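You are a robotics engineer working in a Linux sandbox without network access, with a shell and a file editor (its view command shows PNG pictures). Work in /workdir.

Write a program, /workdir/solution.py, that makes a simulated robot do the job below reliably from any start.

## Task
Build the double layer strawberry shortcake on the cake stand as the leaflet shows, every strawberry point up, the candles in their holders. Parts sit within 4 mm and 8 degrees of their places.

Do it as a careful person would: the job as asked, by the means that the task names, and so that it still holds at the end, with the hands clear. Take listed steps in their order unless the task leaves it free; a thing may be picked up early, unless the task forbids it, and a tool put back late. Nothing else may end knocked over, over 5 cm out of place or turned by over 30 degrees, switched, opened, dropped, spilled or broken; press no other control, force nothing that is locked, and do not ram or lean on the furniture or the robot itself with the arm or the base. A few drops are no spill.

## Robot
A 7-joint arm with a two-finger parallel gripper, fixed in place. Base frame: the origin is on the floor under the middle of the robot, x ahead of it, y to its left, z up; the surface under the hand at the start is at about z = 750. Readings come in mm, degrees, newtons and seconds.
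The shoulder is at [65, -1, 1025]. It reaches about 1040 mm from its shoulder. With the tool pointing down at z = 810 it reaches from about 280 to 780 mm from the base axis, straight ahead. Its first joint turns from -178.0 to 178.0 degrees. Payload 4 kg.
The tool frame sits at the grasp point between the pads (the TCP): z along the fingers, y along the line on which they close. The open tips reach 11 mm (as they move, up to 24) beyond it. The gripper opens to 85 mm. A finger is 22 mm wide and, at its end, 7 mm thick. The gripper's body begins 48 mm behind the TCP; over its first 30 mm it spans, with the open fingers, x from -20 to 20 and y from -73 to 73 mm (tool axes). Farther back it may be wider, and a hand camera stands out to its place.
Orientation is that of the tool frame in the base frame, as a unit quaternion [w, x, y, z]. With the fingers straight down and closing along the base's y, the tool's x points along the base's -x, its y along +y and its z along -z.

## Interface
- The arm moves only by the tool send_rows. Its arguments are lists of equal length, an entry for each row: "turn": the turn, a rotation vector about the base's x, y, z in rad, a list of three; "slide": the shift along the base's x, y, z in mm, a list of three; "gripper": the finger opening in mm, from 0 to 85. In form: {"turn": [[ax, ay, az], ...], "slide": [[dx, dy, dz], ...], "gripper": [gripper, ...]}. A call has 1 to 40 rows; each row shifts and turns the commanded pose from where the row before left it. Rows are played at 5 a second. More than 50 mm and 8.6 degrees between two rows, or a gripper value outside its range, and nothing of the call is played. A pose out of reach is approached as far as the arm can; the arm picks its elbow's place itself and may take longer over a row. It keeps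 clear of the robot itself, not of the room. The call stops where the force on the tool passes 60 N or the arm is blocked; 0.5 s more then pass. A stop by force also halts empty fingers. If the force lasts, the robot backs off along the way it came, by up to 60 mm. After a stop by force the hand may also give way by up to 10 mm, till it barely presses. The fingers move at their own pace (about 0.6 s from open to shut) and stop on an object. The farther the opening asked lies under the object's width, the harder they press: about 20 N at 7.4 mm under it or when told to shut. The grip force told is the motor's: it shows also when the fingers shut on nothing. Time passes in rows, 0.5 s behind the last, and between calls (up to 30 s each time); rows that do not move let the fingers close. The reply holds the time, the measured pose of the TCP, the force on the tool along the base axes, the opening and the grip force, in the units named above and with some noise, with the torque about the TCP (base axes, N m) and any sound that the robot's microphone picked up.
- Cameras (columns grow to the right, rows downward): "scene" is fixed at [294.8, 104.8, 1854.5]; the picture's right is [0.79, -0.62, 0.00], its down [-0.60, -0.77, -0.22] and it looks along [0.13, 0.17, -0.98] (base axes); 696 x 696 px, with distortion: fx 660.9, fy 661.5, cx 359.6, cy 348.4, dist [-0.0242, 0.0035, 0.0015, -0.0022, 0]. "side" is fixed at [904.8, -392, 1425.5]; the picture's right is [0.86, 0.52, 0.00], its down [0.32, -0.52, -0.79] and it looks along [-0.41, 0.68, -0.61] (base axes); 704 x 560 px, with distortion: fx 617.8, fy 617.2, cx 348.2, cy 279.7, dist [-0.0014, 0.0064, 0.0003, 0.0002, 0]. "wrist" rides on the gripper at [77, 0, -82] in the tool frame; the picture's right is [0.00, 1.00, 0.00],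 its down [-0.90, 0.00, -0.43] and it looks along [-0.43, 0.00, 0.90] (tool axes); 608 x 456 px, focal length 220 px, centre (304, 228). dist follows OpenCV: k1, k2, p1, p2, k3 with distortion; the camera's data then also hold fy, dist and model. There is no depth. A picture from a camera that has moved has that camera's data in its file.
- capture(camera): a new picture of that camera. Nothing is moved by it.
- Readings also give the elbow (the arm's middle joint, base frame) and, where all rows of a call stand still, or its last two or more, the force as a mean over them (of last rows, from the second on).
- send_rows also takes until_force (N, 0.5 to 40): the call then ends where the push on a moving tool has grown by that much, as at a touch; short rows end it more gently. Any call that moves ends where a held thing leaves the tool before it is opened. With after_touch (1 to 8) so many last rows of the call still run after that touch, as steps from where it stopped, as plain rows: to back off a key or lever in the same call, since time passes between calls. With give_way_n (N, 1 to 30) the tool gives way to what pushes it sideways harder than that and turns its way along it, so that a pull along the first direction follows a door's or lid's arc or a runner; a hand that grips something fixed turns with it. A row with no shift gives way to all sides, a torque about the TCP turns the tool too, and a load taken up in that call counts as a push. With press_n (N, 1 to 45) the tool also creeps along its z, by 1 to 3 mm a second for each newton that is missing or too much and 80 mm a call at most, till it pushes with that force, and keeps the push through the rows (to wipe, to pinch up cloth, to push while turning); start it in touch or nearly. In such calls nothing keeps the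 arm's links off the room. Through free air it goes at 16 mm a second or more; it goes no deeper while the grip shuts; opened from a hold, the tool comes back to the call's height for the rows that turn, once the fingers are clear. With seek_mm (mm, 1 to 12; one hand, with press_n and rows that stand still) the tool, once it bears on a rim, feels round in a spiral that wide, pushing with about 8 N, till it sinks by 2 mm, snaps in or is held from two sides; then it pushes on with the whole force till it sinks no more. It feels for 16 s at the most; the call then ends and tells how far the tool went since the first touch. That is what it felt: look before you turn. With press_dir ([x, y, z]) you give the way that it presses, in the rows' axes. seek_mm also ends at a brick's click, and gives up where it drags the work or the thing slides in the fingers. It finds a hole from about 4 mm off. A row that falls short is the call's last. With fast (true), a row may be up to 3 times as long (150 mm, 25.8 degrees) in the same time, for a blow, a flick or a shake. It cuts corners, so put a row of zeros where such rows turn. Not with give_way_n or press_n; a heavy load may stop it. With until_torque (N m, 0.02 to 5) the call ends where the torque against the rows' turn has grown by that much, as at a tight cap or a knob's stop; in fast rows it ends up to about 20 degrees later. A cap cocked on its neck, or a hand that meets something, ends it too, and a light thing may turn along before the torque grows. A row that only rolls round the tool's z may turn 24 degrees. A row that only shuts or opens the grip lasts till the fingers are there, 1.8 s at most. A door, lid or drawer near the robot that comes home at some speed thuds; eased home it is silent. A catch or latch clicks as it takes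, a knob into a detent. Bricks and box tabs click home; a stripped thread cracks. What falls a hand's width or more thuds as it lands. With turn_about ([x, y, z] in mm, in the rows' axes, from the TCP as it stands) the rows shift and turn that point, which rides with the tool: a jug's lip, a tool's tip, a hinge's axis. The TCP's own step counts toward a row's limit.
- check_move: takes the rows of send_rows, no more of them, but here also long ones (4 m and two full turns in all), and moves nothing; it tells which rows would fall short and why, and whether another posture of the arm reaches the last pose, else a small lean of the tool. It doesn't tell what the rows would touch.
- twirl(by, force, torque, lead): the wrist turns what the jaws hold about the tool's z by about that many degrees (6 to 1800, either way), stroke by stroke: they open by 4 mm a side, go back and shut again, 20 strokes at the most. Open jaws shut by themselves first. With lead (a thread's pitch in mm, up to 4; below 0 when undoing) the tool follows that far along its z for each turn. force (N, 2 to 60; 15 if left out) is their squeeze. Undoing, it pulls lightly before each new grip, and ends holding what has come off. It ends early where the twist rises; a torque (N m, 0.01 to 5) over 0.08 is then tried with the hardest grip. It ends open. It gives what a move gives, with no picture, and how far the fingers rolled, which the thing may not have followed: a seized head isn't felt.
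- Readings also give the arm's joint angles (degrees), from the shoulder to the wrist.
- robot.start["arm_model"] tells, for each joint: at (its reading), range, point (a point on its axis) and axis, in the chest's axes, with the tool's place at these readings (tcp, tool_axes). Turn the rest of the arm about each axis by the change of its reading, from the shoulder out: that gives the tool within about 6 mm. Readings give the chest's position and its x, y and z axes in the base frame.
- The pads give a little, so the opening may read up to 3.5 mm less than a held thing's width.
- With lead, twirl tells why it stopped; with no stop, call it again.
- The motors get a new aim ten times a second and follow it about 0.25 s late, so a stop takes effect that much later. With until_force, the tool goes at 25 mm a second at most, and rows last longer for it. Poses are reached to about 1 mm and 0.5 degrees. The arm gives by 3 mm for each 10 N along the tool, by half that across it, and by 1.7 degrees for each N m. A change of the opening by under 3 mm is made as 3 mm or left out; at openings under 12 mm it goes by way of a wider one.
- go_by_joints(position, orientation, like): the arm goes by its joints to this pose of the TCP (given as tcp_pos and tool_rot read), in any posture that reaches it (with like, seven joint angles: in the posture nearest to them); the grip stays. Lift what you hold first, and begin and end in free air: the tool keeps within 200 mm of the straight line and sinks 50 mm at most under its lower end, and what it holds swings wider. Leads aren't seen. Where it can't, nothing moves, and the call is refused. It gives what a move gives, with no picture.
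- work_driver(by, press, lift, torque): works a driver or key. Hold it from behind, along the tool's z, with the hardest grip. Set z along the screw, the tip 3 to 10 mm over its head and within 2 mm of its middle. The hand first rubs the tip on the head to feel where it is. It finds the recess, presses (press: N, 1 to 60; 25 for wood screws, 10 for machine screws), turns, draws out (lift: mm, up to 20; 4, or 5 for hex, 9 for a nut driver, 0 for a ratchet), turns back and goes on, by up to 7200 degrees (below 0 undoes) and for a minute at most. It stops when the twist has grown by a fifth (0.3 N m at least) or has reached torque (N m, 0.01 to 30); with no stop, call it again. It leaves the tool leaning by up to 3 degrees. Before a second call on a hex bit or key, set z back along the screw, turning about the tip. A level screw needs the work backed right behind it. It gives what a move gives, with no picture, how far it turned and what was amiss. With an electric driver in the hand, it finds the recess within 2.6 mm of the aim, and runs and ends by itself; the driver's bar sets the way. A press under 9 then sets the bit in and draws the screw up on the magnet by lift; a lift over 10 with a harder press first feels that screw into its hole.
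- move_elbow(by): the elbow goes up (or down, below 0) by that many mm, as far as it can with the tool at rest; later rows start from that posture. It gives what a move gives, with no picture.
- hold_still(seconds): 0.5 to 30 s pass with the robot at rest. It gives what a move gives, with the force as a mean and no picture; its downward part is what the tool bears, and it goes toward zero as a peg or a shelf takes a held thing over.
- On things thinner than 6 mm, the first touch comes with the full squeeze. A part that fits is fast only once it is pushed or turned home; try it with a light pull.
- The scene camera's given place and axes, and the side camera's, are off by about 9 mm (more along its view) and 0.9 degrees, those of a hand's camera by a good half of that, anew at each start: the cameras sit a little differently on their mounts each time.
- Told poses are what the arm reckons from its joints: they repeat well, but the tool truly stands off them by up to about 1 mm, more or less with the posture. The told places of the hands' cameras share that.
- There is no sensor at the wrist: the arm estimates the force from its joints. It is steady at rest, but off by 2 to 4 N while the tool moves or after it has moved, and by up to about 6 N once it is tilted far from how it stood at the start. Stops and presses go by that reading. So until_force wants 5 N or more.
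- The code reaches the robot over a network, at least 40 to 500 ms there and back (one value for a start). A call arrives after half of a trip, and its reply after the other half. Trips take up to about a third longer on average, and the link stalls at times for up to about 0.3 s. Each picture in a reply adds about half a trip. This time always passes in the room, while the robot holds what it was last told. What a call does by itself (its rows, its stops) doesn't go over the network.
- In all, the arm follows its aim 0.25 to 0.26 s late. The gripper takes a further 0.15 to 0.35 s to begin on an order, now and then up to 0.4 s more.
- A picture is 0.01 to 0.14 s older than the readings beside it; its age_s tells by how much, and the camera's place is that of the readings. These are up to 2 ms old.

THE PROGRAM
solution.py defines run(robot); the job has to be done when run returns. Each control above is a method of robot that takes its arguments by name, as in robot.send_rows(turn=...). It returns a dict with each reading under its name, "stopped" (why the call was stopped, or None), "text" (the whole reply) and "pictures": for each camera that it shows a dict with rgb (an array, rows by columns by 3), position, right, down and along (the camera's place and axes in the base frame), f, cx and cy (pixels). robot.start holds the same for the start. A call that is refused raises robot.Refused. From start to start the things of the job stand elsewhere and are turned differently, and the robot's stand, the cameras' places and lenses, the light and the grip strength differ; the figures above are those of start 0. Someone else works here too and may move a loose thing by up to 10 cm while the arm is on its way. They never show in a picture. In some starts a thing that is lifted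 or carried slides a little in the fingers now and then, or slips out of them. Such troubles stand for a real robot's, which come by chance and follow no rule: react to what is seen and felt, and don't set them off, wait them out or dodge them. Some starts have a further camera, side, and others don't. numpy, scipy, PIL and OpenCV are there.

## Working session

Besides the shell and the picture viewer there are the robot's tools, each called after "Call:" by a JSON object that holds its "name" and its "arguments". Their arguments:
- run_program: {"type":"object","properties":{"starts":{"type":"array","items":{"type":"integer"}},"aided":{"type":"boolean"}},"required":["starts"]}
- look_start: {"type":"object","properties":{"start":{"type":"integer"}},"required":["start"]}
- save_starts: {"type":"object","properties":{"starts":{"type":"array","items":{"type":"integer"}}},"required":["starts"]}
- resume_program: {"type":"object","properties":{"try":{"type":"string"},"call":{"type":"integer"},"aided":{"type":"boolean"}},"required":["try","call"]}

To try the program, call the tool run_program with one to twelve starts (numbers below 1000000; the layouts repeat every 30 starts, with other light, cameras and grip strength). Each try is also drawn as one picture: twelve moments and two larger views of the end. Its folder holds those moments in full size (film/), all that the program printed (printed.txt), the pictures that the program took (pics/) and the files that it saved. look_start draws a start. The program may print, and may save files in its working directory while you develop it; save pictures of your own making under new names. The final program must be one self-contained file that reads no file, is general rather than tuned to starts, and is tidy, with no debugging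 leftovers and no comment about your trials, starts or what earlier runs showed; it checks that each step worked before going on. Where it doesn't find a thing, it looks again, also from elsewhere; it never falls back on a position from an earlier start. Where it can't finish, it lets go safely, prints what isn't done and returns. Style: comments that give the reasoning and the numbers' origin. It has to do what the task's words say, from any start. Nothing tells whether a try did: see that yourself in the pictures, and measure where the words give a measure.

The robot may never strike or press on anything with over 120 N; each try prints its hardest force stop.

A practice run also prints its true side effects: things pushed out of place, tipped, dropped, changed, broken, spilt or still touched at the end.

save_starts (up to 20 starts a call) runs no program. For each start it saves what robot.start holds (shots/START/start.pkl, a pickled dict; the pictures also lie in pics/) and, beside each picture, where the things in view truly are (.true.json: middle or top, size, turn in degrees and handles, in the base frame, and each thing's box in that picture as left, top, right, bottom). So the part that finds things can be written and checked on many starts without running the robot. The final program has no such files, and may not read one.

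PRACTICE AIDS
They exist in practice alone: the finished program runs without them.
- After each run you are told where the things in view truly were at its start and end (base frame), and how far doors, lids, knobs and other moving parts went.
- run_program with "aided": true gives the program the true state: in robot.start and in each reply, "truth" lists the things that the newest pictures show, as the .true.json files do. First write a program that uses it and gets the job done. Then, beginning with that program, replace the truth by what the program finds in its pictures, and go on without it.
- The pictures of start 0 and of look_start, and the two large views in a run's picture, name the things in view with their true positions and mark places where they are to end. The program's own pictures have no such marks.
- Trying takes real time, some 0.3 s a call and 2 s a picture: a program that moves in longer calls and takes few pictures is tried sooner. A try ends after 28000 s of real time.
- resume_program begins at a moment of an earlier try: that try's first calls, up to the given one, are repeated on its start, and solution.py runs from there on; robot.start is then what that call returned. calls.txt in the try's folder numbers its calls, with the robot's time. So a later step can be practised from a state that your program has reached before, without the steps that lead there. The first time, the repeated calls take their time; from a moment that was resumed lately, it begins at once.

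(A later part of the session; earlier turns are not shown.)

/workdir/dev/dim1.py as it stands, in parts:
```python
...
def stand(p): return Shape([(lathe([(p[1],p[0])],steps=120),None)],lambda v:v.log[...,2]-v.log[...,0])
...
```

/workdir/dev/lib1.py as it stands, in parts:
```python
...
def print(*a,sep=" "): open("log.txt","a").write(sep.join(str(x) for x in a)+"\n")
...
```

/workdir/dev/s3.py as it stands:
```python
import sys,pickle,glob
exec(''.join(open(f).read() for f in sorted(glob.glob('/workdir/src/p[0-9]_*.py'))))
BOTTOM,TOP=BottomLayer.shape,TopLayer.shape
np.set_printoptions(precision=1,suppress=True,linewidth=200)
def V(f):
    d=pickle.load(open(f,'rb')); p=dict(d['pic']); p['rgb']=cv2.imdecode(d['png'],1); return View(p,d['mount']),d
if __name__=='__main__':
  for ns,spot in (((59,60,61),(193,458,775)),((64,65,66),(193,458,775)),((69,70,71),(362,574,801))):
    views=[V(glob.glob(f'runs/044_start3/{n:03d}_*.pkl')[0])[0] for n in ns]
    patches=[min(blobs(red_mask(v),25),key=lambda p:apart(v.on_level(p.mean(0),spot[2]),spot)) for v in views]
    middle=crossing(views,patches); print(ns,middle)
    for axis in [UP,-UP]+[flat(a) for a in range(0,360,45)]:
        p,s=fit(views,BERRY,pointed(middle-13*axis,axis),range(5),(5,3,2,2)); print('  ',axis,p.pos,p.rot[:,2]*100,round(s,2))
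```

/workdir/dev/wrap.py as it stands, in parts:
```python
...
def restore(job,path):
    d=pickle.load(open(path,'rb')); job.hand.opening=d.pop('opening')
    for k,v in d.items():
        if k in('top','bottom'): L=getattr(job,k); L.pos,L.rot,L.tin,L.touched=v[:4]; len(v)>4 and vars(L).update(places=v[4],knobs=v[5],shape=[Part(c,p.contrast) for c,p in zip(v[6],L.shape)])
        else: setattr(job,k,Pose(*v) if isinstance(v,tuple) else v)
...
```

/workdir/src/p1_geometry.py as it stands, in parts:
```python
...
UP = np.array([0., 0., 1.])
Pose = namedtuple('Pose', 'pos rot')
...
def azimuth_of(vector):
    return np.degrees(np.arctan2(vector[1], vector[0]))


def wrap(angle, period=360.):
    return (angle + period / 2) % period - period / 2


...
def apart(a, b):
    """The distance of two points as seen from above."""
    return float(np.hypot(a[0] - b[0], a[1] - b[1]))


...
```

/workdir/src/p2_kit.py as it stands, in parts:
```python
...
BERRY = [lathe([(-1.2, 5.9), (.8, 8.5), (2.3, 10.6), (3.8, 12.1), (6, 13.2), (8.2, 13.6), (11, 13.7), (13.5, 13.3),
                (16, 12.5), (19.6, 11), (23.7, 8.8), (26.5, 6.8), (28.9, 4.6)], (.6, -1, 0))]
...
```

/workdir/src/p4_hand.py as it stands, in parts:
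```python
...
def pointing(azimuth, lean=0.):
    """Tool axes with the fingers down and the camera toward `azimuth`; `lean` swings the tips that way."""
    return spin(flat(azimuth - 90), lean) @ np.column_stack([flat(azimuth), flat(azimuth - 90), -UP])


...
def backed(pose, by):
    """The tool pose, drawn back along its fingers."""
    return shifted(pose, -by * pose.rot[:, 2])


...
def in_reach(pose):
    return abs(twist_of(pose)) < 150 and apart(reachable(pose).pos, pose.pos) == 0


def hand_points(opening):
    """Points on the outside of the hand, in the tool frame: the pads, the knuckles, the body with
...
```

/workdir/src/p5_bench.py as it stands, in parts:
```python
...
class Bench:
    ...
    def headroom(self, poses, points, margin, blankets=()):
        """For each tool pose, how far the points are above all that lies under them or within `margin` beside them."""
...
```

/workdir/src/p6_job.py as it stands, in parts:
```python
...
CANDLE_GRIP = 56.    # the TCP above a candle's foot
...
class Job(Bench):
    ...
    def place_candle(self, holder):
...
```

```bash
cd /workdir; cat dev/wrap.py; cat mk.sh; tail -30 runs/067_start75/log.txt; ls runs/067_start75 runs/067_start75/pics | head -40; cat dev/sub.py
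```

```text
# ---- development wrapper ----
import pickle, sys, traceback
np.set_printoptions(precision=1,suppress=True,linewidth=200)
def LOG(*a): open('log.txt','a').write(' '.join(str(x) for x in a)+'\n')
def caller():
    f=sys._getframe(2)
    while f and (f.f_code.co_name in ('look','look_down','approach','follow','move','travel','rise','settle','grip','release','wait','mean_squeeze','w','<listcomp>','swing','lookouts','<lambda>','<genexpr>','wrapped') ): f=f.f_back
    return f.f_code.co_name
class Proxy:
    def __init__(s,robot): s.r=robot; s.start=robot.start; s.Refused=robot.Refused; s.n=0; s.state=robot.start; s.truth=robot.start.get('truth',[]); s.calls=0
    def capture(s,camera):
        r=s.r.capture(camera=camera); s.n+=1; s.calls+=1; pic=dict(r['pictures'][camera]); pic['rgb']=None; tag=caller(); s.truth=r.get('truth',[])
        pickle.dump(dict(pic=pic,truth=s.truth,mount=JOB.mount,board=JOB.board,state={k:v for k,v in s.state.items() if k not in('pictures','truth','arm_model')},png=cv2.imencode('.png',r['pictures'][camera]['rgb'])[1]),open(f'{s.n:03d}_{tag}.pkl','wb'))
        LOG(f"#{s.n} c{s.calls} t{s.state['time']:.0f} {tag}",s.state['tcp_pos'],f"w{s.state['width']}/{s.state['grip_force']}",'F',s.state['force'])
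        return r
    def __getattr__(s,n):
        def call(**k):
            s.calls+=1; r=getattr(s.r,n)(**k)
            if 'tcp_pos' in r: s.state=r
            if r.get('stopped'): LOG('  STOP',caller(),r['stopped'][:60],r['tcp_pos'],r['width'],r['grip_force'])
            elif n=='hold_still' or n=='send_rows' and not np.any(k['slide']): LOG('  grip',caller(),round(k.get('gripper',[-1])[0],1),f"-> {r['width']}/{r['grip_force']}",'Fz',r['force'][2])
            return r
        return call
_fit=fit; DEPTH=[0]
def fit(views,shape,pose,free,*a,**k):
    p,s=_fit(views,shape,pose,free,*a,**k); who=sys._getframe(1).f_code.co_name
    name={id(v):n for n,v in globals().items() if n in('STAND','BOTTOM','TOP','BERRY','CANDLE','CANDLE_END','CANDLE_TOP')}.get(id(shape),'BOTTOM' if len(shape)==9 else 'TOP')
    if who=='fit_layer': who='find_layer' if sys._getframe(3).f_code.co_name!='approach' else 'approach'
    if who not in ('calibrate','fit_layer') and not who.startswith('<'):
        key={'STAND':'stand','BOTTOM':'bottom','TOP':'top','BERRY':'straw'}.get(name,'?'); c=p.pos+p.rot[:,2]*{'STAND':15,'BOTTOM':-3.5,'TOP':-12,'BERRY':15}.get(name,0)
        T=[t for t in PROXY.truth if key in t['name']]; o=''
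        if T:
            t=min(T,key=lambda t:np.linalg.norm(c-t['centre'])); o=f"| vs truth {c-t['centre']} tilt {t['tilt']}"+(f" yaw {t['yaw']}" if key in('top','bottom') else '')
        LOG(f'    fit {who} {name}',p.pos,'moved',p.pos-pose.pos,f'yaw {yaw_of(p):.1f} tilt {tilt_of(p):.1f} share {s:.2f}',o)
    return p,s
_fl=fit_layer
def fit_layer(*a):
    r=_fl(*a); LOG(f'    lead {r[1]:.1f} off {apart(r[0].pos,a[1].pos):.1f}'); return r
_so=strain_of
def strain_of(*a):
    r=_so(*a); LOG(f'    strain {type(a[1]).__name__} {100*(3-np.trace(r)):.1f}'); return r
_init=Job.__init__
BOTTOM,TOP=BottomLayer.shape,TopLayer.shape
def init(self,robot):
    global JOB; JOB=self; _init(self,robot)
Job.__init__=init
def traced(name):
    f=getattr(Job,name)
    def wrapped(self,*a,**k):
        if name in SAVE: pickle.dump({k:(tuple(v) if isinstance(v,Pose) else [v.pos,v.rot,v.tin,v.touched,v.places,v.knobs,[p.cloud for p in v.shape]] if isinstance(v,Layer) else v) for k,v in vars(self).items() if k not in('robot','hand')}|{'opening':self.hand.opening},open(f'state_{PROXY.calls:03d}_{name}.pk','wb'))
        LOG('>',name,f"c{PROXY.calls} t{PROXY.state['time']:.0f}",*((a[0].rot@a[1],a[2]) if name=='nudge' else ()))
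        try: r=f(self,*a,**k)
        except Trouble as e: LOG('  RAISE',name,repr(e)); raise
        if name=='nudge': r=a[0]
        if name in('nudge','inspect','feel_candle') and r is not None: LOG('  =',name,r.pos,f'yaw {yaw_of(r):.1f} axis',r.rot[:,2]*100,[(t['centre'],t['yaw'],t['tilt']) for t in PROXY.truth if np.linalg.norm(t['centre']-r.pos)<25])
        if name=='place_berry': LOG('  = error',round(apart(r,placed(*a)),2))
        if name=='survey': LOG('  mount',self.mount,'board',round(self.board,1),'strength',self.strength,len(self.loose['berry']),np.array(self.loose['candle']).tolist())
        return r
    setattr(Job,name,wrapped)
SAVE=('place_bottom','place_top','place_candle','fill')
for n in SAVE+('survey','place_berry','recover_berry','nudge','inspect','put_on_tin','feel_candle','pick_lying_candle','insert_candle','check_berries','pinch_holder','check_cake'):
    if hasattr(Job,n): traced(n)
def restore(job,path):
    d=pickle.load(open(path,'rb')); job.hand.opening=d.pop('opening')
    for k,v in d.items():
        if k in('top','bottom'): L=getattr(job,k); L.pos,L.rot,L.tin,L.touched=v[:4]; len(v)>4 and vars(L).update(places=v[4],knobs=v[5],shape=[Part(c,p.contrast) for c,p in zip(v[6],L.shape)])
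        else: setattr(job,k,Pose(*v) if isinstance(v,tuple) else v)
_run=run
def run(robot):
    global PROXY; PROXY=Proxy(robot)
    try: (globals().get('experiment') or _run)(PROXY)
    except Exception: LOG(traceback.format_exc()); raise
#!/bin/bash
# ./mk.sh [dev [experiment]]
cd /workdir; cat src/p[0-9]_*.py > solution.py
if [ -n "$1" ]; then cat dev/wrap.py >> solution.py; fi
if [ -n "$2" ]; then cat dev/$2.py >> solution.py; fi
python -c "import ast;exec(open('solution.py').read())"
    fit check_berries BERRY [394.5 372.2 894.6] moved [-0.5  0.2  0. ] yaw 0.0 tilt 0.0 share 0.83 | vs truth [-0.5  0.2 -1.4] tilt 0
    fit check_berries BERRY [445.6 321.1 894.6] moved [0.6 0.1 0. ] yaw 0.0 tilt 0.0 share 0.90 | vs truth [ 0.6  0.1 -1.4] tilt 0
> place_candle c366 t687
#73 c368 t692 pick_candle [444.6, 209.7, 919.6] w22.1/0.0 F [0.3, -0.1, -1.0]
    fit pick_candle CANDLE_TOP [444.2 208.9 770.8] moved [ 0.4 -0.5  0. ] yaw 0.0 tilt 0.0 share 0.90 
  grip take_candle 0.0 -> 7.9/43.8 Fz 0.6
> insert_candle c372 t701
#74 c374 t705 insert_candle [483.4, 408.4, 979.9] w7.9/43.4 F [1.3, -1.3, 0.9]
    fit approach TOP [464.  389.8 894.6] moved [-0.6 -0.3  0. ] yaw -45.5 tilt 0.0 share 0.38 | vs truth [-0.  -0.2 -0.4] tilt 0 yaw -46.0
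    lead 7.7 off 0.7
    fit insert_candle CANDLE_END [483.8 408.2 924. ] moved [ 0.4  0.1 -0. ] yaw 0.5 tilt 0.3 share 0.82 
    fit fit_holders TOP [464.  389.8 894.6] moved [-0.6 -0.3  0. ] yaw -45.6 tilt 0.0 share 0.53 | vs truth [-0.  -0.2 -0.4] tilt 0 yaw -46.0
  grip insert_candle 18.0 -> 18.5/0.1 Fz 1.5
#75 c382 t718 place_candle [483.7, 409.7, 1006.0] w18.5/0.0 F [0.4, 0.3, 0.3]
    fit seated CANDLE_TOP [484.  409.1 895.8] moved [0.7 0.4 0. ] yaw 0.0 tilt 0.0 share 0.93 
> place_candle c382 t718
#76 c384 t721 pick_candle [409.3, 245.0, 938.9] w22.4/0.0 F [0.2, -0.5, 1.2]
    fit pick_candle CANDLE_TOP [409.9 244.8 770.8] moved [ 0.6 -0.8  0. ] yaw 0.0 tilt 0.0 share 0.91 
  grip take_candle 0.0 -> 7.9/43.3 Fz 1.7
> insert_candle c390 t732
#77 c392 t737 insert_candle [471.4, 363.6, 984.6] w7.9/43.7 F [-0.5, -1.5, -0.3]
    fit approach TOP [464.7 391.3 894.6] moved [ 0.2 -1.8  0. ] yaw -45.6 tilt 0.0 share 0.42 | vs truth [-0.3  0.3 -0.4] tilt 0 yaw -46.0
    lead 7.6 off 1.2
    fit insert_candle CANDLE_END [471.9 363.3 928.1] moved [ 0.4 -0.7 -0. ] yaw 29.6 tilt 0.3 share 0.81 
    fit fit_holders TOP [464.6 391.  894.6] moved [0.1 0.9 0. ] yaw -45.6 tilt 0.0 share 0.71 | vs truth [-0.4  0.  -0.4] tilt 0 yaw -46.0
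  grip insert_candle 18.0 -> 18.5/0.1 Fz -0.2
#78 c400 t750 place_candle [471.5, 365.5, 1007.8] w18.5/0.0 F [0.5, -1.0, 1.6]
    fit seated CANDLE_TOP [472.2 365.  895.8] moved [ 1. -0.  0.] yaw 0.0 tilt 0.0 share 0.91 
> place_candle c400 t750
  RAISE place_candle Trouble('a candle stands where the fingers have no room')
runs/067_start75:
001_overview.pkl
002_feel_height.pkl
003_feel_height.pkl
004_calibrate_camera.pkl
005_calibrate_camera.pkl
006_calibrate_camera.pkl
007_calibrate_camera.pkl
008_calibrate_camera.pkl
009_calibrate_camera.pkl
010_find_layer.pkl
011_find_stand.pkl
012_find_layer.pkl
013_draw_bottom.pkl
014_find_stand.pkl
015_find_layer.pkl
016_find_layer.pkl
017_find_layer.pkl
018_pick_berry.pkl
019_place_berry.pkl
020_place_berry.pkl
021_pick_berry.pkl
022_place_berry.pkl
023_place_berry.pkl
024_pick_berry.pkl
025_place_berry.pkl
026_place_berry.pkl
027_pick_berry.pkl
028_place_berry.pkl
029_place_berry.pkl
030_pick_berry.pkl
031_place_berry.pkl
032_place_berry.pkl
033_pick_berry.pkl
034_place_berry.pkl
035_shows_held.pkl
036_place_berry.pkl
037_pick_berry.pkl
038_place_berry.pkl
039_place_berry.pkl
def sub(path,a,b):
    path='/workdir/src/'+{'1':'p1_geometry','2':'p2_kit','3':'p3_vision','4':'p4_hand','5':'p5_bench','6':'p6_job'}[path]+'.py' if len(path)==1 else path
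    s=open(path).read(); assert s.count(a)==1,(path,a,s.count(a)); open(path,'w').write(s.replace(a,b))
```

```bash
cd /workdir; cat dev/g11.py; cat dev/k2.py; cat dev/k13.py; cat dev/score.py
```

```text
def scale(job,layer,d):
    view=job.find_layer(layer,layer.pos[2]); P=np.array([s[:2] for s,_ in layer.marks])
    Q=np.array([placed(chain(inverse(layer),_fit([view],parts,layer.pose,(0,1))[0]),s)[:2] for s,parts in layer.marks])
    M=np.linalg.lstsq(P,Q,rcond=None)[0]; e=np.cross(UP,d); return 100*(1-np.linalg.norm(d[:2]@M)/np.linalg.norm(e[:2]@M))
def experiment(robot):
    job=Job(robot); hand=job.hand; job.survey(); layer=job.bottom; layer.touched=True
    LOG('strength',job.strength)
    PROC={'A':((25.5,8),(19.3,8)),'B':((19.3,12),),'C':((26,8),(22.7,1),(19.4,8)),'D':((24.5,8),(19.6,8))}
    names='ABCD'; shift=int(job.strength*10)%4
    for n in range(8):
        name=names[(n+n//4+shift)%4]; peak=PEAKS[n]; d=flat(azimuth_of(peak)+90)
        before=scale(job,layer,d)
        azimuth=facing(yaw_of(layer)+azimuth_of(peak),placed(layer,peak))
        start=chain(layer,Pose(peak+(TIP+2.3)*UP,pointing(azimuth-yaw_of(layer))))
        job.travel(shifted(start,50*UP),40.); hand.move(start,60.); o=[]
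        def call(order,slides):
            r=robot.r.send_rows(turn=[[0.,0.,0.]]*len(slides),slide=slides,gripper=[order]*len(slides)); hand.readings=robot.state=r
            o.append(f"{r['width']}/{r['grip_force']}"+(f"(STOP {r['stopped'][11:18]})" if r['stopped'] else ''))
        for order,rows in PROC[name]: call(order,[[0.,0.,0.]]*rows)
        o.append('|'); call(order,[[0.,0.,1.6]]*5+[[0.,0.,0.]]*2); call(order,[flat(azimuth_of(layer.rot@peak),.3).tolist()]*30); call(order,[flat(azimuth_of(layer.rot@peak),-.3).tolist()]*30)
        hand.opening=order
        with contextlib.suppress(Trouble): hand.move(shifted(start,UP),20.)
        hand.release(40); hand.rise(45)
        LOG('trial',name,' '.join(o),f'squash {before:.1f} -> {scale(job,layer,d):.1f}')
exec(open('dev/s3.py').read().split("if __name__")[0])
import re
from multiprocessing import Pool
def one(r):
    log=open(r+'/log.txt').read(); out=[]
    for m in list(re.finditer(r'#(\d+) .*find_layer.*\n.*BOTTOM \[(.*?)\].*?yaw (\S+)',log))[:3]:
        v,d=V(glob.glob(f'{r}/{int(m[1]):03d}_*.pkl')[0]); pose=standing(list(map(float,m[2].split())),float(m[3])); P=[];Q=[]
        for k in range(8):
            p,s=fit([v],[BOTTOM[k]],pose,(0,1),(4,2)); P.append(PEAKS[k][:2]); Q.append(((placed(p,PEAKS[k])-pose.pos)@pose.rot)[:2])
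        P=np.array(P);Q=np.array(Q); sv=np.linalg.svd(np.linalg.lstsq(P,Q-Q.mean(0),rcond=None)[0])[1]
        out.append(f'{100*(1-sv[1]/sv[0]):.1f}')
    st=float(re.findall(r'strength (\S+)',log)[0])
    return st,r[5:]+' '+' '.join(out)+'  | '+' '.join(re.findall(r'grip draw_bottom \S+ -> (\S+)',log)[:-1])
with Pool(8) as p:
    for s,o in sorted(p.map(one,sys.argv[1:])): print(s,o)
exec(open('dev/s3.py').read().split("if __name__")[0])
import re
R=[]
for r in sys.argv[1:]:
    log=open(r+'/log.txt').read()
    if '> place_top' not in log: continue
    st=float(re.findall(r'strength (\S+)',log)[0]); log=log.split('> place_top')[1].split('> fill')[0]
    g=re.findall(r'grip pinch_holder (\S+) -> (\S+) .*\n  grip pinch_holder -1 -> (\S+)',log); o=' '.join(f'{a}>{b},{c}' for a,b,c in g if float(a)<20)
    ms=list(re.finditer(r'#(\d+) .*find_layer.*\n.*TOP \[(.*?)\].*?yaw (\S+)',log)); sq=[]
    for m in ms[:1]+ms[-1:]:
        v,d=V(glob.glob(f'{r}/{int(m[1]):03d}_*.pkl')[0]); L=TopLayer(); L.note(standing(list(map(float,m[2].split())),float(m[3]))); sq.append(f'{100*(3-np.trace(strain_of(v,L))):.1f}')
    R.append((st,f"{r[5:]} {o} | sq {' '.join(sq)} | "+' '.join(re.findall(r'STOP carry_top stopped in row (\d+)',log))))
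for s,o in sorted(R): print(s,o)
import pickle,glob,sys,numpy as np,re
def flat(a,r): return r*np.array([np.cos(np.radians(a)),np.sin(np.radians(a))])
def state(fs):
    "latest truth of each place"
    out={}
    for f in fs:
        T=pickle.load(open(f,'rb')).get('truth') or []
        st=[t for t in T if 'stand' in t['name']]
        if st: out['stand']=st[0]
        if 'stand' not in out: continue
        c=np.array(out['stand']['centre'][:2]); h=out['stand']['yaw']
        for t in T:
            p=np.array(t['centre'][:2]); z=t['centre'][2]
            if 'sponge' in t['name']: out[t['name'][:3]]=(p-c,t['yaw']-h,t['tilt'],z)
            if 'straw' in t['name']:
                for key,z0,n,r in (('L',840,8,76),('U',911,6,72)):
                    d=[p-c-flat(h+360/n*k,r) for k in range(n)]; k=int(np.argmin(np.linalg.norm(d,axis=1)))
                    if abs(z-z0)<5 and np.linalg.norm(d[k])<20: out[key+str(k)]=(d[k],t['tilt'],z)
    return out
for r in sys.argv[1:]:
    fs=sorted(glob.glob(r+'/[0-9]*.pkl')); cut=[k for k,f in enumerate(fs) if 'pinch_holder' in f]
    a=state(fs[:cut[0]+1]) if cut else {}; b=state(fs); log=open(r+'/log.txt').read()
    f=lambda s,k,n:' '.join((f'{np.linalg.norm(s[k+str(j)][0]):.1f}'+(f'/{s[k+str(j)][1]}' if s[k+str(j)][1] else '')) if k+str(j) in s else '-' for j in range(n))
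    print(r[5:],'bot',b['bot'][:2],'top',b['top'][:3],'str',re.findall(r'strength (\S+)',log),'nudges',log.count('> nudge'),'raise',log.count('RAISE'),'stop',log.count('STOP'))
    print('    before',f(a,'L',8),'| after',f(b,'L',8),'| upper',f(b,'U',6))
```

```bash
cd /workdir; ls runs/067_start75 | tail -22; grep -n "mount" runs/067_start75/log.txt; cat > dev/c1.py <<'E'
exec(open('dev/s3.py').read().split("if __name__")[0])
import types
class R: 
    start={'tcp_pos':[0,0,0],'tool_rot':[0,0,1,0]}
job=Job(R())
f=sorted(glob.glob('runs/067_start75/state_*place_candle.pk'))[-1]
restore(job,f)
print(f,job.stand.pos,job.top.pos,job.loose,job.fixed['candle'],job.heading)
c=job.loose['candle'][0]
print(apart(c,job.top.pos),azimuth_of(job.top.pos-c),azimuth_of(job.top.pos))
for lean in (0,-10,-20,10,20,30):
    o=[]
    for turn in range(-150,151,15):
        rot=pointing(azimuth_of(job.top.pos)+turn,lean)
        p=Pose(c+CANDLE_GRIP*UP,rot)
        o.append(f"{job.headroom([p,backed(p,25)],hand_points(22.),1.5).min():.0f}" if in_reach(p) else '-')
    print(lean,' '.join(o))
E
cat dev/s3.py | head -20; python dev/c1.py
```

```text
pics
printed.txt
solution.py
state_033_place_bottom.pk
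state_060_fill.pk
state_079_fill.pk
state_098_fill.pk
state_111_fill.pk
state_133_fill.pk
state_152_fill.pk
state_169_fill.pk
state_185_fill.pk
state_206_place_top.pk
state_228_fill.pk
state_250_fill.pk
state_288_fill.pk
state_307_fill.pk
state_326_fill.pk
state_345_fill.pk
state_366_place_candle.pk
state_382_place_candle.pk
state_400_place_candle.pk
25:  mount [ 1.7  1.2 -1.5 -0.2  0.3  0.4] board 761.8 strength 31.8 14 [[443.83264072240814, 209.31808313505363, 770.8], [409.3312517340378, 245.5599834103492, 770.8], [374.421386678466, 281.1338102957245, 770.8]]
import sys,pickle,glob
exec(''.join(open(f).read() for f in sorted(glob.glob('/workdir/src/p[0-9]_*.py'))))
BOTTOM,TOP=BottomLayer.shape,TopLayer.shape
np.set_printoptions(precision=1,suppress=True,linewidth=200)
def V(f):
    d=pickle.load(open(f,'rb')); p=dict(d['pic']); p['rgb']=cv2.imdecode(d['png'],1); return View(p,d['mount']),d
if __name__=='__main__':
  for ns,spot in (((59,60,61),(193,458,775)),((64,65,66),(193,458,775)),((69,70,71),(362,574,801))):
    views=[V(glob.glob(f'runs/044_start3/{n:03d}_*.pkl')[0])[0] for n in ns]
    patches=[min(blobs(red_mask(v),25),key=lambda p:apart(v.on_level(p.mean(0),spot[2]),spot)) for v in views]
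    middle=crossing(views,patches); print(ns,middle)
    for axis in [UP,-UP]+[flat(a) for a in range(0,360,45)]:
        p,s=fit(views,BERRY,pointed(middle-13*axis,axis),range(5),(5,3,2,2)); print('  ',axis,p.pos,p.rot[:,2]*100,round(s,2))Traceback (most recent call last):
  File "/workdir/dev/c1.py", line 7, in <module>
    restore(job,f)
    ^^^^^^^
NameError: name 'restore' is not defined
```

```bash
cd /workdir; python - <<'E'
s=open('dev/c1.py').read()
s=s.replace("job=Job(R())","exec('def restore'+open('dev/wrap.py').read().split('def restore')[1].split('_run=run')[0])\njob=Job(R())")
open('dev/c1.py','w').write(s)
E
python dev/c1.py; ls runs/067_start75/film runs/067_start75/*.png 2>/dev/null
```

```text
runs/067_start75/state_400_place_candle.pk [464.3 389.9 761.8] [464.6 390.1 894.6] {'berry': [], 'candle': [array([374.4, 281.1, 770.8])]} [array([483.3, 408.7, 895.8]), array([471.2, 365. , 895.8])] -45.85108181192899
141.4277315631801 50.4108247773709 40.02306995432868
0 10 10 -38 -38 -38 10 -38 -38 -26 -26 -26 -26 -26 -26 -38 -38 -38 10 -38 -38 -
-10 15 15 14 -35 -35 -39 -41 -41 -41 -40 -40 -40 -40 -40 -41 -41 -41 -35 -35 14 -
-20 18 16 16 13 -33 -21 -46 -46 -50 -88 -88 -88 -56 -56 -56 -46 -46 10 13 13 -
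10 1 -24 -41 -41 -41 -35 -35 11 -14 -10 -10 -14 -10 -10 -10 -35 -35 -39 -41 -41 -
20 -22 -46 -46 -46 -46 10 13 13 3 16 3 3 18 16 16 13 -33 -21 -46 -46 -
30 -44 -51 -51 -51 -51 10 10 14 14 18 18 21 18 18 14 10 10 -39 -51 -51 -
runs/067_start75/film.png

runs/067_start75/film:
00_0s.png
01_29s.png
02_69s.png
03_99s.png
04_131s.png
05_190s.png
06_245s.png
07_338s.png
08_421s.png
09_521s.png
10_714s.png
11_752s.png
```

```bash
cd /workdir; for n in 40 45; do sed -n '/> place_bottom/,$p' runs/067_start$n/log.txt | head -42 | cut -c1-190; cat runs/067_start$n/printed.txt; done
```

```text
> place_bottom c27 t84
#12 c29 t90 draw_bottom [414.4, 504.5, 904.2] w40.3/0.0 F [0.0, 0.7, 0.3]
    fit approach BOTTOM [372.3 572.3 828. ] moved [0.8 0.1 0. ] yaw 9.9 tilt 0.0 share 0.38 | vs truth [ 0.3  0.3 -0.5] tilt 0 yaw -35.0
    lead 15.8 off 0.9
  grip draw_bottom 27.3 -> 27.2/0.1 Fz 2.0
  STOP draw_bottom stopped in row 8: the held thing left the tool; the commande [414.4, 504.7, 854.0] 25.6 2.5
  grip draw_bottom 20.3 -> 21.1/6.0 Fz 2.0
  STOP draw_bottom stopped in row 12: the held thing left the tool; the command [501.8, 390.0, 862.2] 30.1 0.0
  grip draw_bottom -1 -> 21.1/5.2 Fz 1.1
  STOP draw_bottom stopped in row 16: the held thing left the tool; the command [542.1, 337.5, 861.7] 20.0 0.0
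  grip draw_bottom -1 -> 20.0/0.1 Fz 0.9
  grip draw_bottom 40.0 -> 40.0/0.0 Fz 1.0
#13 c43 t132 find_stand [503.8, 319.9, 937.8] w85.1/0.0 F [1.1, 2.7, 0.9]
    fit find_stand STAND [555.6 353.2 762. ] moved [0.7 0.7 0. ] yaw 0.0 tilt 0.0 share 0.66 | vs truth [-0.4  0.2  0. ] tilt 0
#14 c45 t135 find_layer [460.0, 371.1, 938.6] w85.1/0.2 F [1.9, 0.1, 0.7]
    fit find_layer BOTTOM [488.4 420.5 828. ] moved [-1.7 -1.5  0. ] yaw 10.2 tilt 0.0 share 0.36 | vs truth [-1.6 -0.5 -3.5] tilt 0 yaw -35.0
    lead 11.7 off 22.3
#15 c47 t141 draw_bottom [531.8, 353.4, 903.8] w40.3/0.1 F [0.1, 1.7, 1.3]
    fit approach BOTTOM [491.2 420.6 828. ] moved [-0.2  0.1  0. ] yaw 9.9 tilt 0.0 share 0.24 | vs truth [ 1.2 -0.4 -3.5] tilt 0 yaw -35.0
    lead 9.3 off 2.8
  grip draw_bottom 27.3 -> 27.5/0.3 Fz 3.1
  STOP draw_bottom stopped in row 5: the held thing left the tool; the commande [531.5, 353.2, 855.0] 24.0 0.3
  grip draw_bottom 20.3 -> 21.1/6.2 Fz 0.9
  STOP draw_bottom stopped in row 6: the held thing left the tool; the commande [535.8, 347.9, 861.3] 30.1 0.1
  grip draw_bottom -1 -> 21.1/3.1 Fz -0.1
  STOP draw_bottom stopped in row 8: the held thing left the tool; the commande [551.5, 326.5, 860.4] 20.8 3.0
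  grip draw_bottom -1 -> 20.8/2.3 Fz 1.4
  grip draw_bottom 40.0 -> 40.3/0.1 Fz 0.7
#16 c61 t176 find_stand [503.7, 320.5, 938.0] w85.1/0.0 F [3.0, 0.0, -0.2]
    fit find_stand STAND [555.4 353.3 762. ] moved [0.6 4.7 0. ] yaw 0.0 tilt 0.0 share 0.66 | vs truth [-0.6  0.3  0. ] tilt 0
#17 c63 t178 find_layer [502.9, 320.3, 934.8] w85.1/0.0 F [1.0, 0.4, 1.0]
    fit find_layer BOTTOM [539.9 337.1 824.2] moved [-0.5 -0.9  0. ] yaw -22.0 tilt 0.0 share 0.38 | vs truth [ 15.9 -38.9  -5.3] tilt 3 yaw -35.0
    lead 4.3 off 22.2
#18 c65 t180 find_layer [499.9, 316.7, 935.7] w85.1/0.2 F [1.6, 1.3, 0.4]
    fit find_layer BOTTOM [539.6 337.2 824.2] moved [-0.3 -0.2  0. ] yaw -22.1 tilt 0.0 share 0.37 | vs truth [ 15.6 -38.8  -5.3] tilt 3 yaw -35.0
    lead 5.0 off 17.3
#19 c67 t184 find_layer [500.1, 316.2, 1029.7] w85.1/0.0 F [1.8, -0.3, 0.2]
    fit find_layer BOTTOM [532.7 372.7 824.2] moved [1.3 1.8 0. ] yaw 21.0 tilt 0.0 share 0.39 | vs truth [ 8.7 -3.3 -5.3] tilt 3 yaw -35.0
    lead 4.0 off 30.2
#20 c69 t186 find_layer [500.3, 317.1, 935.0] w85.1/0.1 F [1.1, 1.4, 2.7]
    fit find_layer BOTTOM [540.3 337.5 824.2] moved [-0.1 -0.5  0. ] yaw -21.8 tilt 0.0 share 0.41 | vs truth [ 16.3 -38.5  -5.3] tilt 3 yaw -35.0
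    lead 5.1 off 17.4
Stopped, as a sponge layer was not found lying level. Not done: the bottom layer, the eight lower berries, the top layer, the six upper berries, the candles, the last check
> place_bottom c27 t83
#12 c29 t89 draw_bottom [403.9, 528.1, 904.4] w40.5/0.0 F [-0.5, -0.1, -0.7]
    fit approach BOTTOM [362.  596.9 828.3] moved [-0.1  0.6  0. ] yaw 9.1 tilt 0.0 share 0.34 | vs truth [ 1.   0.9 -0.2] tilt 0 yaw -36.0
    lead 15.3 off 0.6
  grip draw_bottom 27.3 -> 27.6/0.0 Fz 0.3
  grip draw_bottom 23.8 -> 24.3/2.8 Fz 0.3
  grip draw_bottom 20.3 -> 20.7/3.0 Fz 0.4
  STOP draw_bottom stopped in row 5: the held thing left the tool; the commande [404.0, 527.9, 862.0] 21.3 0.2
  grip draw_bottom -1 -> 20.7/6.4 Fz -3.2
  STOP draw_bottom stopped in row 2: the held thing left the tool; the commande [403.9, 527.9, 861.9] 21.3 1.7
  grip draw_bottom -1 -> 21.3/3.2 Fz -2.8
  grip draw_bottom 40.0 -> 40.5/0.1 Fz 0.0
#13 c42 t126 find_stand [491.5, 338.3, 938.0] w85.2/0.1 F [-0.6, 1.3, 0.0]
    fit find_stand STAND [543.1 373.  762.3] moved [-2.8 -3.6  0. ] yaw 0.0 tilt 0.0 share 0.89 | vs truth [ 1.1 -0.   0.3] tilt 0
#14 c44 t130 find_layer [384.8, 474.8, 939.0] w85.2/0.1 F [0.9, 0.2, -0.3]
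    fit find_layer BOTTOM [407.1 542.9 828.3] moved [-0.7 -0.   0. ] yaw 12.1 tilt 0.0 share 0.36 | vs truth [ 4.1  4.9 -0.2] tilt 6 yaw -35.0
    lead 6.7 off 26.2
#15 c46 t132 find_layer [384.1, 473.2, 939.6] w85.2/0.2 F [0.9, 2.3, -0.6]
    fit find_layer BOTTOM [407.8 542.6 828.3] moved [-0.  -0.4  0. ] yaw 12.1 tilt 0.0 share 0.38 | vs truth [ 4.8  4.6 -0.2] tilt 6 yaw -35.0
    lead 6.8 off 25.5
#16 c48 t135 find_layer [362.9, 496.7, 1034.3] w85.2/0.0 F [-1.0, 0.7, -1.0]
    fit find_layer BOTTOM [410.6 539.9 828.3] moved [-0.7 -0.6  0. ] yaw 7.9 tilt 0.0 share 0.37 | vs truth [ 7.6  1.9 -0.2] tilt 6 yaw -35.0
    lead 5.8 off 13.1
#17 c50 t138 find_layer [358.7, 489.3, 938.6] w85.2/0.0 F [-0.4, 0.0, 1.5]
    fit find_layer BOTTOM [399.6 536.3 828.3] moved [0.8 0.4 0. ] yaw 8.3 tilt 0.0 share 0.33 | vs truth [-3.4 -1.7 -0.2] tilt 6 yaw -35.0
    lead 6.6 off 4.6
  RAISE place_bottom Trouble('a sponge layer was not found lying level')
Stopped, as a sponge layer was not found lying level. Not done: the bottom layer, the eight lower berries, the top layer, the six upper berries, the candles, the last check
```

```bash
cd /workdir; python dev/k13.py runs/065_* runs/066_* runs/067_* 2>&1 | cut -c1-150
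```

```text
16.1 065_start34 10.6>14.9/8.9,13.5/7.1 | sq 0.0 0.0 | 
16.1 067_start34 10.8>14.9/9.2,13.5/6.7 | sq 0.0 0.0 | 
17.2 066_start65 10.9>14.8/9.2,13.5/7.2 | sq 0.0 0.0 | 
17.3 065_start37 10.6>14.9/12.2,13.2/9.0 | sq 0.0 0.0 | 
18.5 065_start47 10.6>14.4/13.7,12.8/7.7 | sq 0.0 0.0 | 
18.9 065_start42 10.6>14.0/14.2,12.4/10.1 | sq 1.2 1.1 | 
20.2 066_start71 11.1>14.8/9.2,13.6/7.1 | sq 0.0 0.0 | 
20.4 065_start35 10.6>14.0/14.0,12.3/9.0 | sq 1.3 1.2 | 
20.6 067_start35 11.2>14.4/13.7,12.7/7.7 | sq 0.0 0.0 | 
21.0 067_start42 11.2>14.0/14.1,12.9/7.7 | sq 0.0 0.0 | 
21.6 065_start36 10.8>13.9/16.0,12.9/9.3 | sq 5.1 4.6 | 
21.7 066_start36 11.3>14.3/16.5,12.9/7.5 | sq 1.3 1.0 | 
22.3 065_start41 10.9>14.4/11.4,13.2/8.5 | sq 1.7 2.0 | 
22.8 066_start33 11.3>14.4/15.5,12.8/8.6 | sq 0.0 0.0 | 
23.1 066_start46 11.4>14.7/9.9,13.6/6.6 | sq 0.0 0.0 | 
23.2 065_start39 11.0>14.5/11.8,13.1/7.2 | sq 0.0 0.0 | 
23.3 065_start38 11.0>14.5/13.7,13.3/8.8 | sq 0.1 0.3 | 
23.3 067_start38 11.4>14.5/13.4,13.3/9.0 | sq 0.0 0.0 | 
23.5 066_start32 11.4>14.4/12.3,13.2/8.7 | sq 0.0 0.0 | 
23.7 067_start33 11.4>14.4/15.4,12.8/8.0 | sq 0.0 0.0 | 
26.1 067_start44 11.6>14.5/14.6,13.2/9.4 | sq 0.0 0.2 | 
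26.3 065_start44 11.3>14.5/18.6,12.9/9.3 | sq 0.0 0.0 | 
26.4 066_start43 11.6>13.7/13.2,12.5/9.0 | sq 2.2 2.4 | 
26.6 067_start43 11.6>14.4/14.0,12.9/9.1 11.4>14.1/12.6,12.9/8.4 | sq 0.0 2.5 | 14 23
27.0 067_start49 11.6>14.1/19.2,12.7/9.5 | sq 0.4 0.4 | 
29.2 066_start49 11.6>12.7/8.8,12.3/7.7 | sq 0.9 0.7 | 
30.4 066_start75 11.6>13.5/19.4,12.9/7.3 | sq 0.0 0.0 | 
31.6 065_start31 11.5>13.9/12.4,13.3/7.8 | sq 0.0 0.0 | 
31.8 067_start75 11.6>12.9/9.8,12.5/8.3 | sq 0.5 0.7 | 
32.8 065_start45 11.5>14.4/17.3,12.3/6.8 | sq 0.0 0.0 | 
34.5 066_start30 11.6>13.9/17.3,12.9/6.0 11.2>14.5/18.3,12.9/10.6 | sq 4.3 4.9 | 30
34.7 067_start30 11.6>13.9/16.4,12.9/6.1 11.2>13.9/15.9,12.5/10.1 | sq 3.6 3.6 | 31
35.1 066_start48 11.6>14.0/11.7,13.3/7.4 | sq 0.0 0.0 | 
```

```bash
cd /workdir; for r in runs/06[567]_start*; do echo -n "$(basename $r): "; grep -E "RAISE|STOP" $r/log.txt | awk '{print $1":"$2}' | sort | uniq -c | awk '{printf "%s x%s  ",$2,$1}'; grep -c "fit place_berry BERRY" $r/log.txt; done; sed -n '/> place_top/,/> fill/p' runs/067_start43/log.txt | cut -c1-170 | head -50
```

```text
065_start31: STOP:feel_height x1  28
065_start34: STOP:feel_height x1  STOP:take_berry x1  28
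065_start35: STOP:feel_candle x1  STOP:feel_height x1  STOP:insert_candle x1  31
065_start36: RAISE:check_cake x1  RAISE:fill x1  RAISE:place_berry x8  RAISE:put_on_tin x2  RAISE:recover_berry x1  STOP:feel_candle x1  STOP:feel_height x1  STOP:insert_candle x1  STOP:let_go x1  STOP:pick_berry x2  STOP:put_on_tin x1  STOP:take_berry x1  57
065_start37: STOP:feel_height x1  28
065_start38: STOP:feel_height x1  28
065_start39: STOP:feel_height x1  28
065_start41: RAISE:place_berry x1  STOP:feel_candle x1  STOP:feel_height x1  STOP:insert_candle x1  30
065_start42: RAISE:place_berry x1  STOP:feel_candle x1  STOP:feel_height x1  STOP:insert_candle x1  28
065_start44: STOP:feel_height x1  28
065_start45: STOP:feel_height x1  29
065_start47: STOP:feel_candle x1  STOP:feel_height x1  STOP:insert_candle x1  31
066_start30: RAISE:place_berry x2  STOP:carry_top x1  STOP:feel_height x1  31
066_start32: STOP:feel_height x1  28
066_start33: STOP:feel_height x1  32
066_start36: STOP:feel_height x1  30
066_start40: RAISE:fill x1  RAISE:place_berry x1  RAISE:recover_berry x1  STOP:feel_height x1  11
066_start43: RAISE:place_berry x1  STOP:feel_height x1  28
066_start46: RAISE:place_berry x1  STOP:feel_height x1  28
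066_start48: STOP:feel_height x1  31
066_start49: RAISE:place_berry x1  STOP:feel_height x1  30
066_start65: STOP:feel_height x1  28
066_start71: STOP:feel_height x1  28
066_start75: STOP:feel_height x1  29
067_start30: STOP:carry_top x1  STOP:feel_height x1  28
067_start33: STOP:feel_height x1  28
067_start34: RAISE:place_berry x1  STOP:feel_height x1  28
067_start35: RAISE:place_berry x1  STOP:feel_candle x1  STOP:feel_height x1  28
067_start38: STOP:feel_candle x1  STOP:feel_height x1  28
067_start40: RAISE:place_bottom x1  STOP:draw_bottom x6  STOP:feel_height x1  0
067_start42: RAISE:place_berry x1  STOP:draw_bottom x1  STOP:feel_height x1  28
067_start43: STOP:carry_top x2  STOP:feel_height x1  28
067_start44: RAISE:place_berry x1  STOP:feel_height x1  28
067_start45: RAISE:place_bottom x1  STOP:draw_bottom x2  STOP:feel_height x1  0
067_start49: RAISE:place_berry x1  STOP:draw_bottom x2  STOP:feel_height x1  28
067_start75: RAISE:place_berry x1  RAISE:place_candle x1  STOP:draw_bottom x1  STOP:feel_height x2  STOP:place_berry x2  29
> place_top c221 t473
> pinch_holder c221 t473
#43 c223 t479 pinch_holder [778.8, 199.3, 879.5] w25.5/0.0 F [-1.1, 1.0, -0.6]
    fit approach TOP [766.7 180.8 828. ] moved [0.3 0.  0. ] yaw -35.0 tilt 0.0 share 0.57 | vs truth [-0.3 -0.2  0. ] tilt 0 yaw -35.0
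    lead 10.8 off 0.3
    fit fit_holders TOP [766.4 180.5 828. ] moved [-0.  -0.3  0. ] yaw -35.0 tilt 0.0 share 0.51 | vs truth [-0.6 -0.5  0. ] tilt 0 yaw -35.0
  grip pinch_holder 11.6 -> 14.4/14.0 Fz -1.2
  grip pinch_holder -1 -> 12.9/9.1 Fz 0.7
  STOP carry_top stopped in row 14: the held thing left the tool; the command [731.8, 139.3, 961.0] 11.0 0.0
  grip carry_top -1 -> 11.0/0.0 Fz -3.9
  grip carry_top 26.0 -> 26.2/0.0 Fz -4.0
  grip carry_top -1 -> 26.2/0.1 Fz -4.0
#44 c236 t505 find_layer [688.1, 134.7, 931.3] w84.7/0.1 F [0.8, 1.3, -1.3]
    fit find_layer TOP [752.9 163.3 828. ] moved [-2.8 -1.6  0. ] yaw -20.1 tilt 0.0 share 0.25 | vs truth [-9.1 -5.7  0. ] tilt 0 yaw -18.0
    lead 5.6 off 26.6
    fit find_layer TOP [710.4 156.7 800. ] moved [-3.3 -2.2  0. ] yaw -71.7 tilt 0.0 share 0.27 | vs truth [-51.6 -12.3 -28. ] tilt 0 yaw -18.0
    lead 4.6 off 27.5
#45 c238 t508 find_layer [720.5, 158.9, 931.3] w84.7/0.0 F [0.8, 0.4, -1.3]
    fit find_layer TOP [762.3 169.3 828. ] moved [1.  0.9 0. ] yaw -18.4 tilt 0.0 share 0.57 | vs truth [0.3 0.3 0. ] tilt 0 yaw -18.0
    lead 10.6 off 5.1
    fit find_layer TOP [762.6 167.  800. ] moved [ 1.3 -1.4  0. ] yaw -18.3 tilt 0.0 share 0.22 | vs truth [  0.6  -2.  -28. ] tilt 0 yaw -18.0
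    lead 7.7 off 4.9
> pinch_holder c238 t508
#46 c240 t514 pinch_holder [769.5, 189.1, 880.6] w25.8/0.1 F [0.0, 0.5, -1.4]
    fit approach TOP [762.2 168.9 828. ] moved [-0.1 -0.4  0. ] yaw -18.4 tilt 0.0 share 0.46 | vs truth [ 0.2 -0.1  0. ] tilt 0 yaw -18.0
    lead 9.0 off 0.4
    fit fit_holders TOP [762.1 168.6 828. ] moved [-0.1 -0.6  0. ] yaw -18.4 tilt 0.0 share 0.49 | vs truth [ 0.1 -0.4  0. ] tilt 0 yaw -18.0
  grip pinch_holder 11.4 -> 14.1/12.6 Fz -2.1
  grip pinch_holder -1 -> 12.9/8.4 Fz -2.6
  STOP carry_top stopped in row 23: the held thing left the tool; the command [535.0, 294.7, 1001.9] 11.8 0.1
  grip carry_top -1 -> 11.0/0.1 Fz -2.3
  grip carry_top 26.0 -> 25.8/0.0 Fz -2.4
  grip carry_top -1 -> 25.8/0.0 Fz -2.4
#47 c253 t542 find_layer [484.6, 268.6, 1005.4] w85.1/0.0 F [1.2, 1.2, -0.9]
    fit find_layer TOP [561.6 313.9 894.8] moved [2.  0.1 0. ] yaw -13.3 tilt 0.0 share 0.36 | vs truth [-0.4 -0.1  3.8] tilt 0 yaw -13.0
    lead 8.9 off 27.5
    fit strain_of TOP [558.3 314.8 894.8] moved [-3.3  0.9  0. ] yaw -13.3 tilt 0.0 share 0.56 | vs truth [-3.7  0.8  3.8] tilt 0 yaw -13.0
    fit strain_of TOP [560.3 313.3 894.8] moved [-1.3 -0.6  0. ] yaw -13.3 tilt 0.0 share 0.51 | vs truth [-1.7 -0.7  3.8] tilt 0 yaw -13.0
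    fit strain_of TOP [562.8 312.5 894.8] moved [ 1.2 -1.4  0. ] yaw -13.3 tilt 0.0 share 0.57 | vs truth [ 0.8 -1.5  3.8] tilt 0 yaw -13.0
    fit strain_of TOP [565.  312.8 894.8] moved [ 3.4 -1.1  0. ] yaw -13.3 tilt 0.0 share 0.60 | vs truth [ 3.  -1.2  3.8] tilt 0 yaw -13.0
    fit strain_of TOP [563.2 314.2 894.8] moved [1.6 0.3 0. ] yaw -13.3 tilt 0.0 share 0.55 | vs truth [1.2 0.2 3.8] tilt 0 yaw -13.0
    fit strain_of TOP [560.6 314.9 894.8] moved [-1.  1.  0.] yaw -13.3 tilt 0.0 share 0.53 | vs truth [-1.4  0.9  3.8] tilt 0 yaw -13.0
    strain TopLayer 2.5
    fit centre TOP [561.7 313.9 894.8] moved [0.1 0.  0. ] yaw -13.3 tilt 0.0 share 0.48 | vs truth [-0.3 -0.1  3.8] tilt 0 yaw -13.0
> nudge c253 t542 [ 6.2 26.3  0. ] [17.8  2.5  0. ]
  = nudge [579.5 316.4 894.8] yaw -20.7 axis [  0.   0. 100.] [([562.0, 314.0, 879.0], -13.0, 0)]
> nudge c258 t560 [-26.1  -4.6   0. ] [-31.9  48.3   0. ]
  = nudge [547.6 364.7 894.8] yaw -43.9 axis [  0.   0. 100.] []
#48 c266 t589 find_layer [495.7, 330.7, 1006.6] w85.1/0.0 F [-0.2, 1.5, -1.6]
    fit find_layer TOP [542.5 364.3 894.8] moved [ 0.9 -0.4  0. ] yaw -47.0 tilt 0.0 share 0.80 | vs truth [ 0.5 -0.7 -0.2] tilt 0 yaw -47.0
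```

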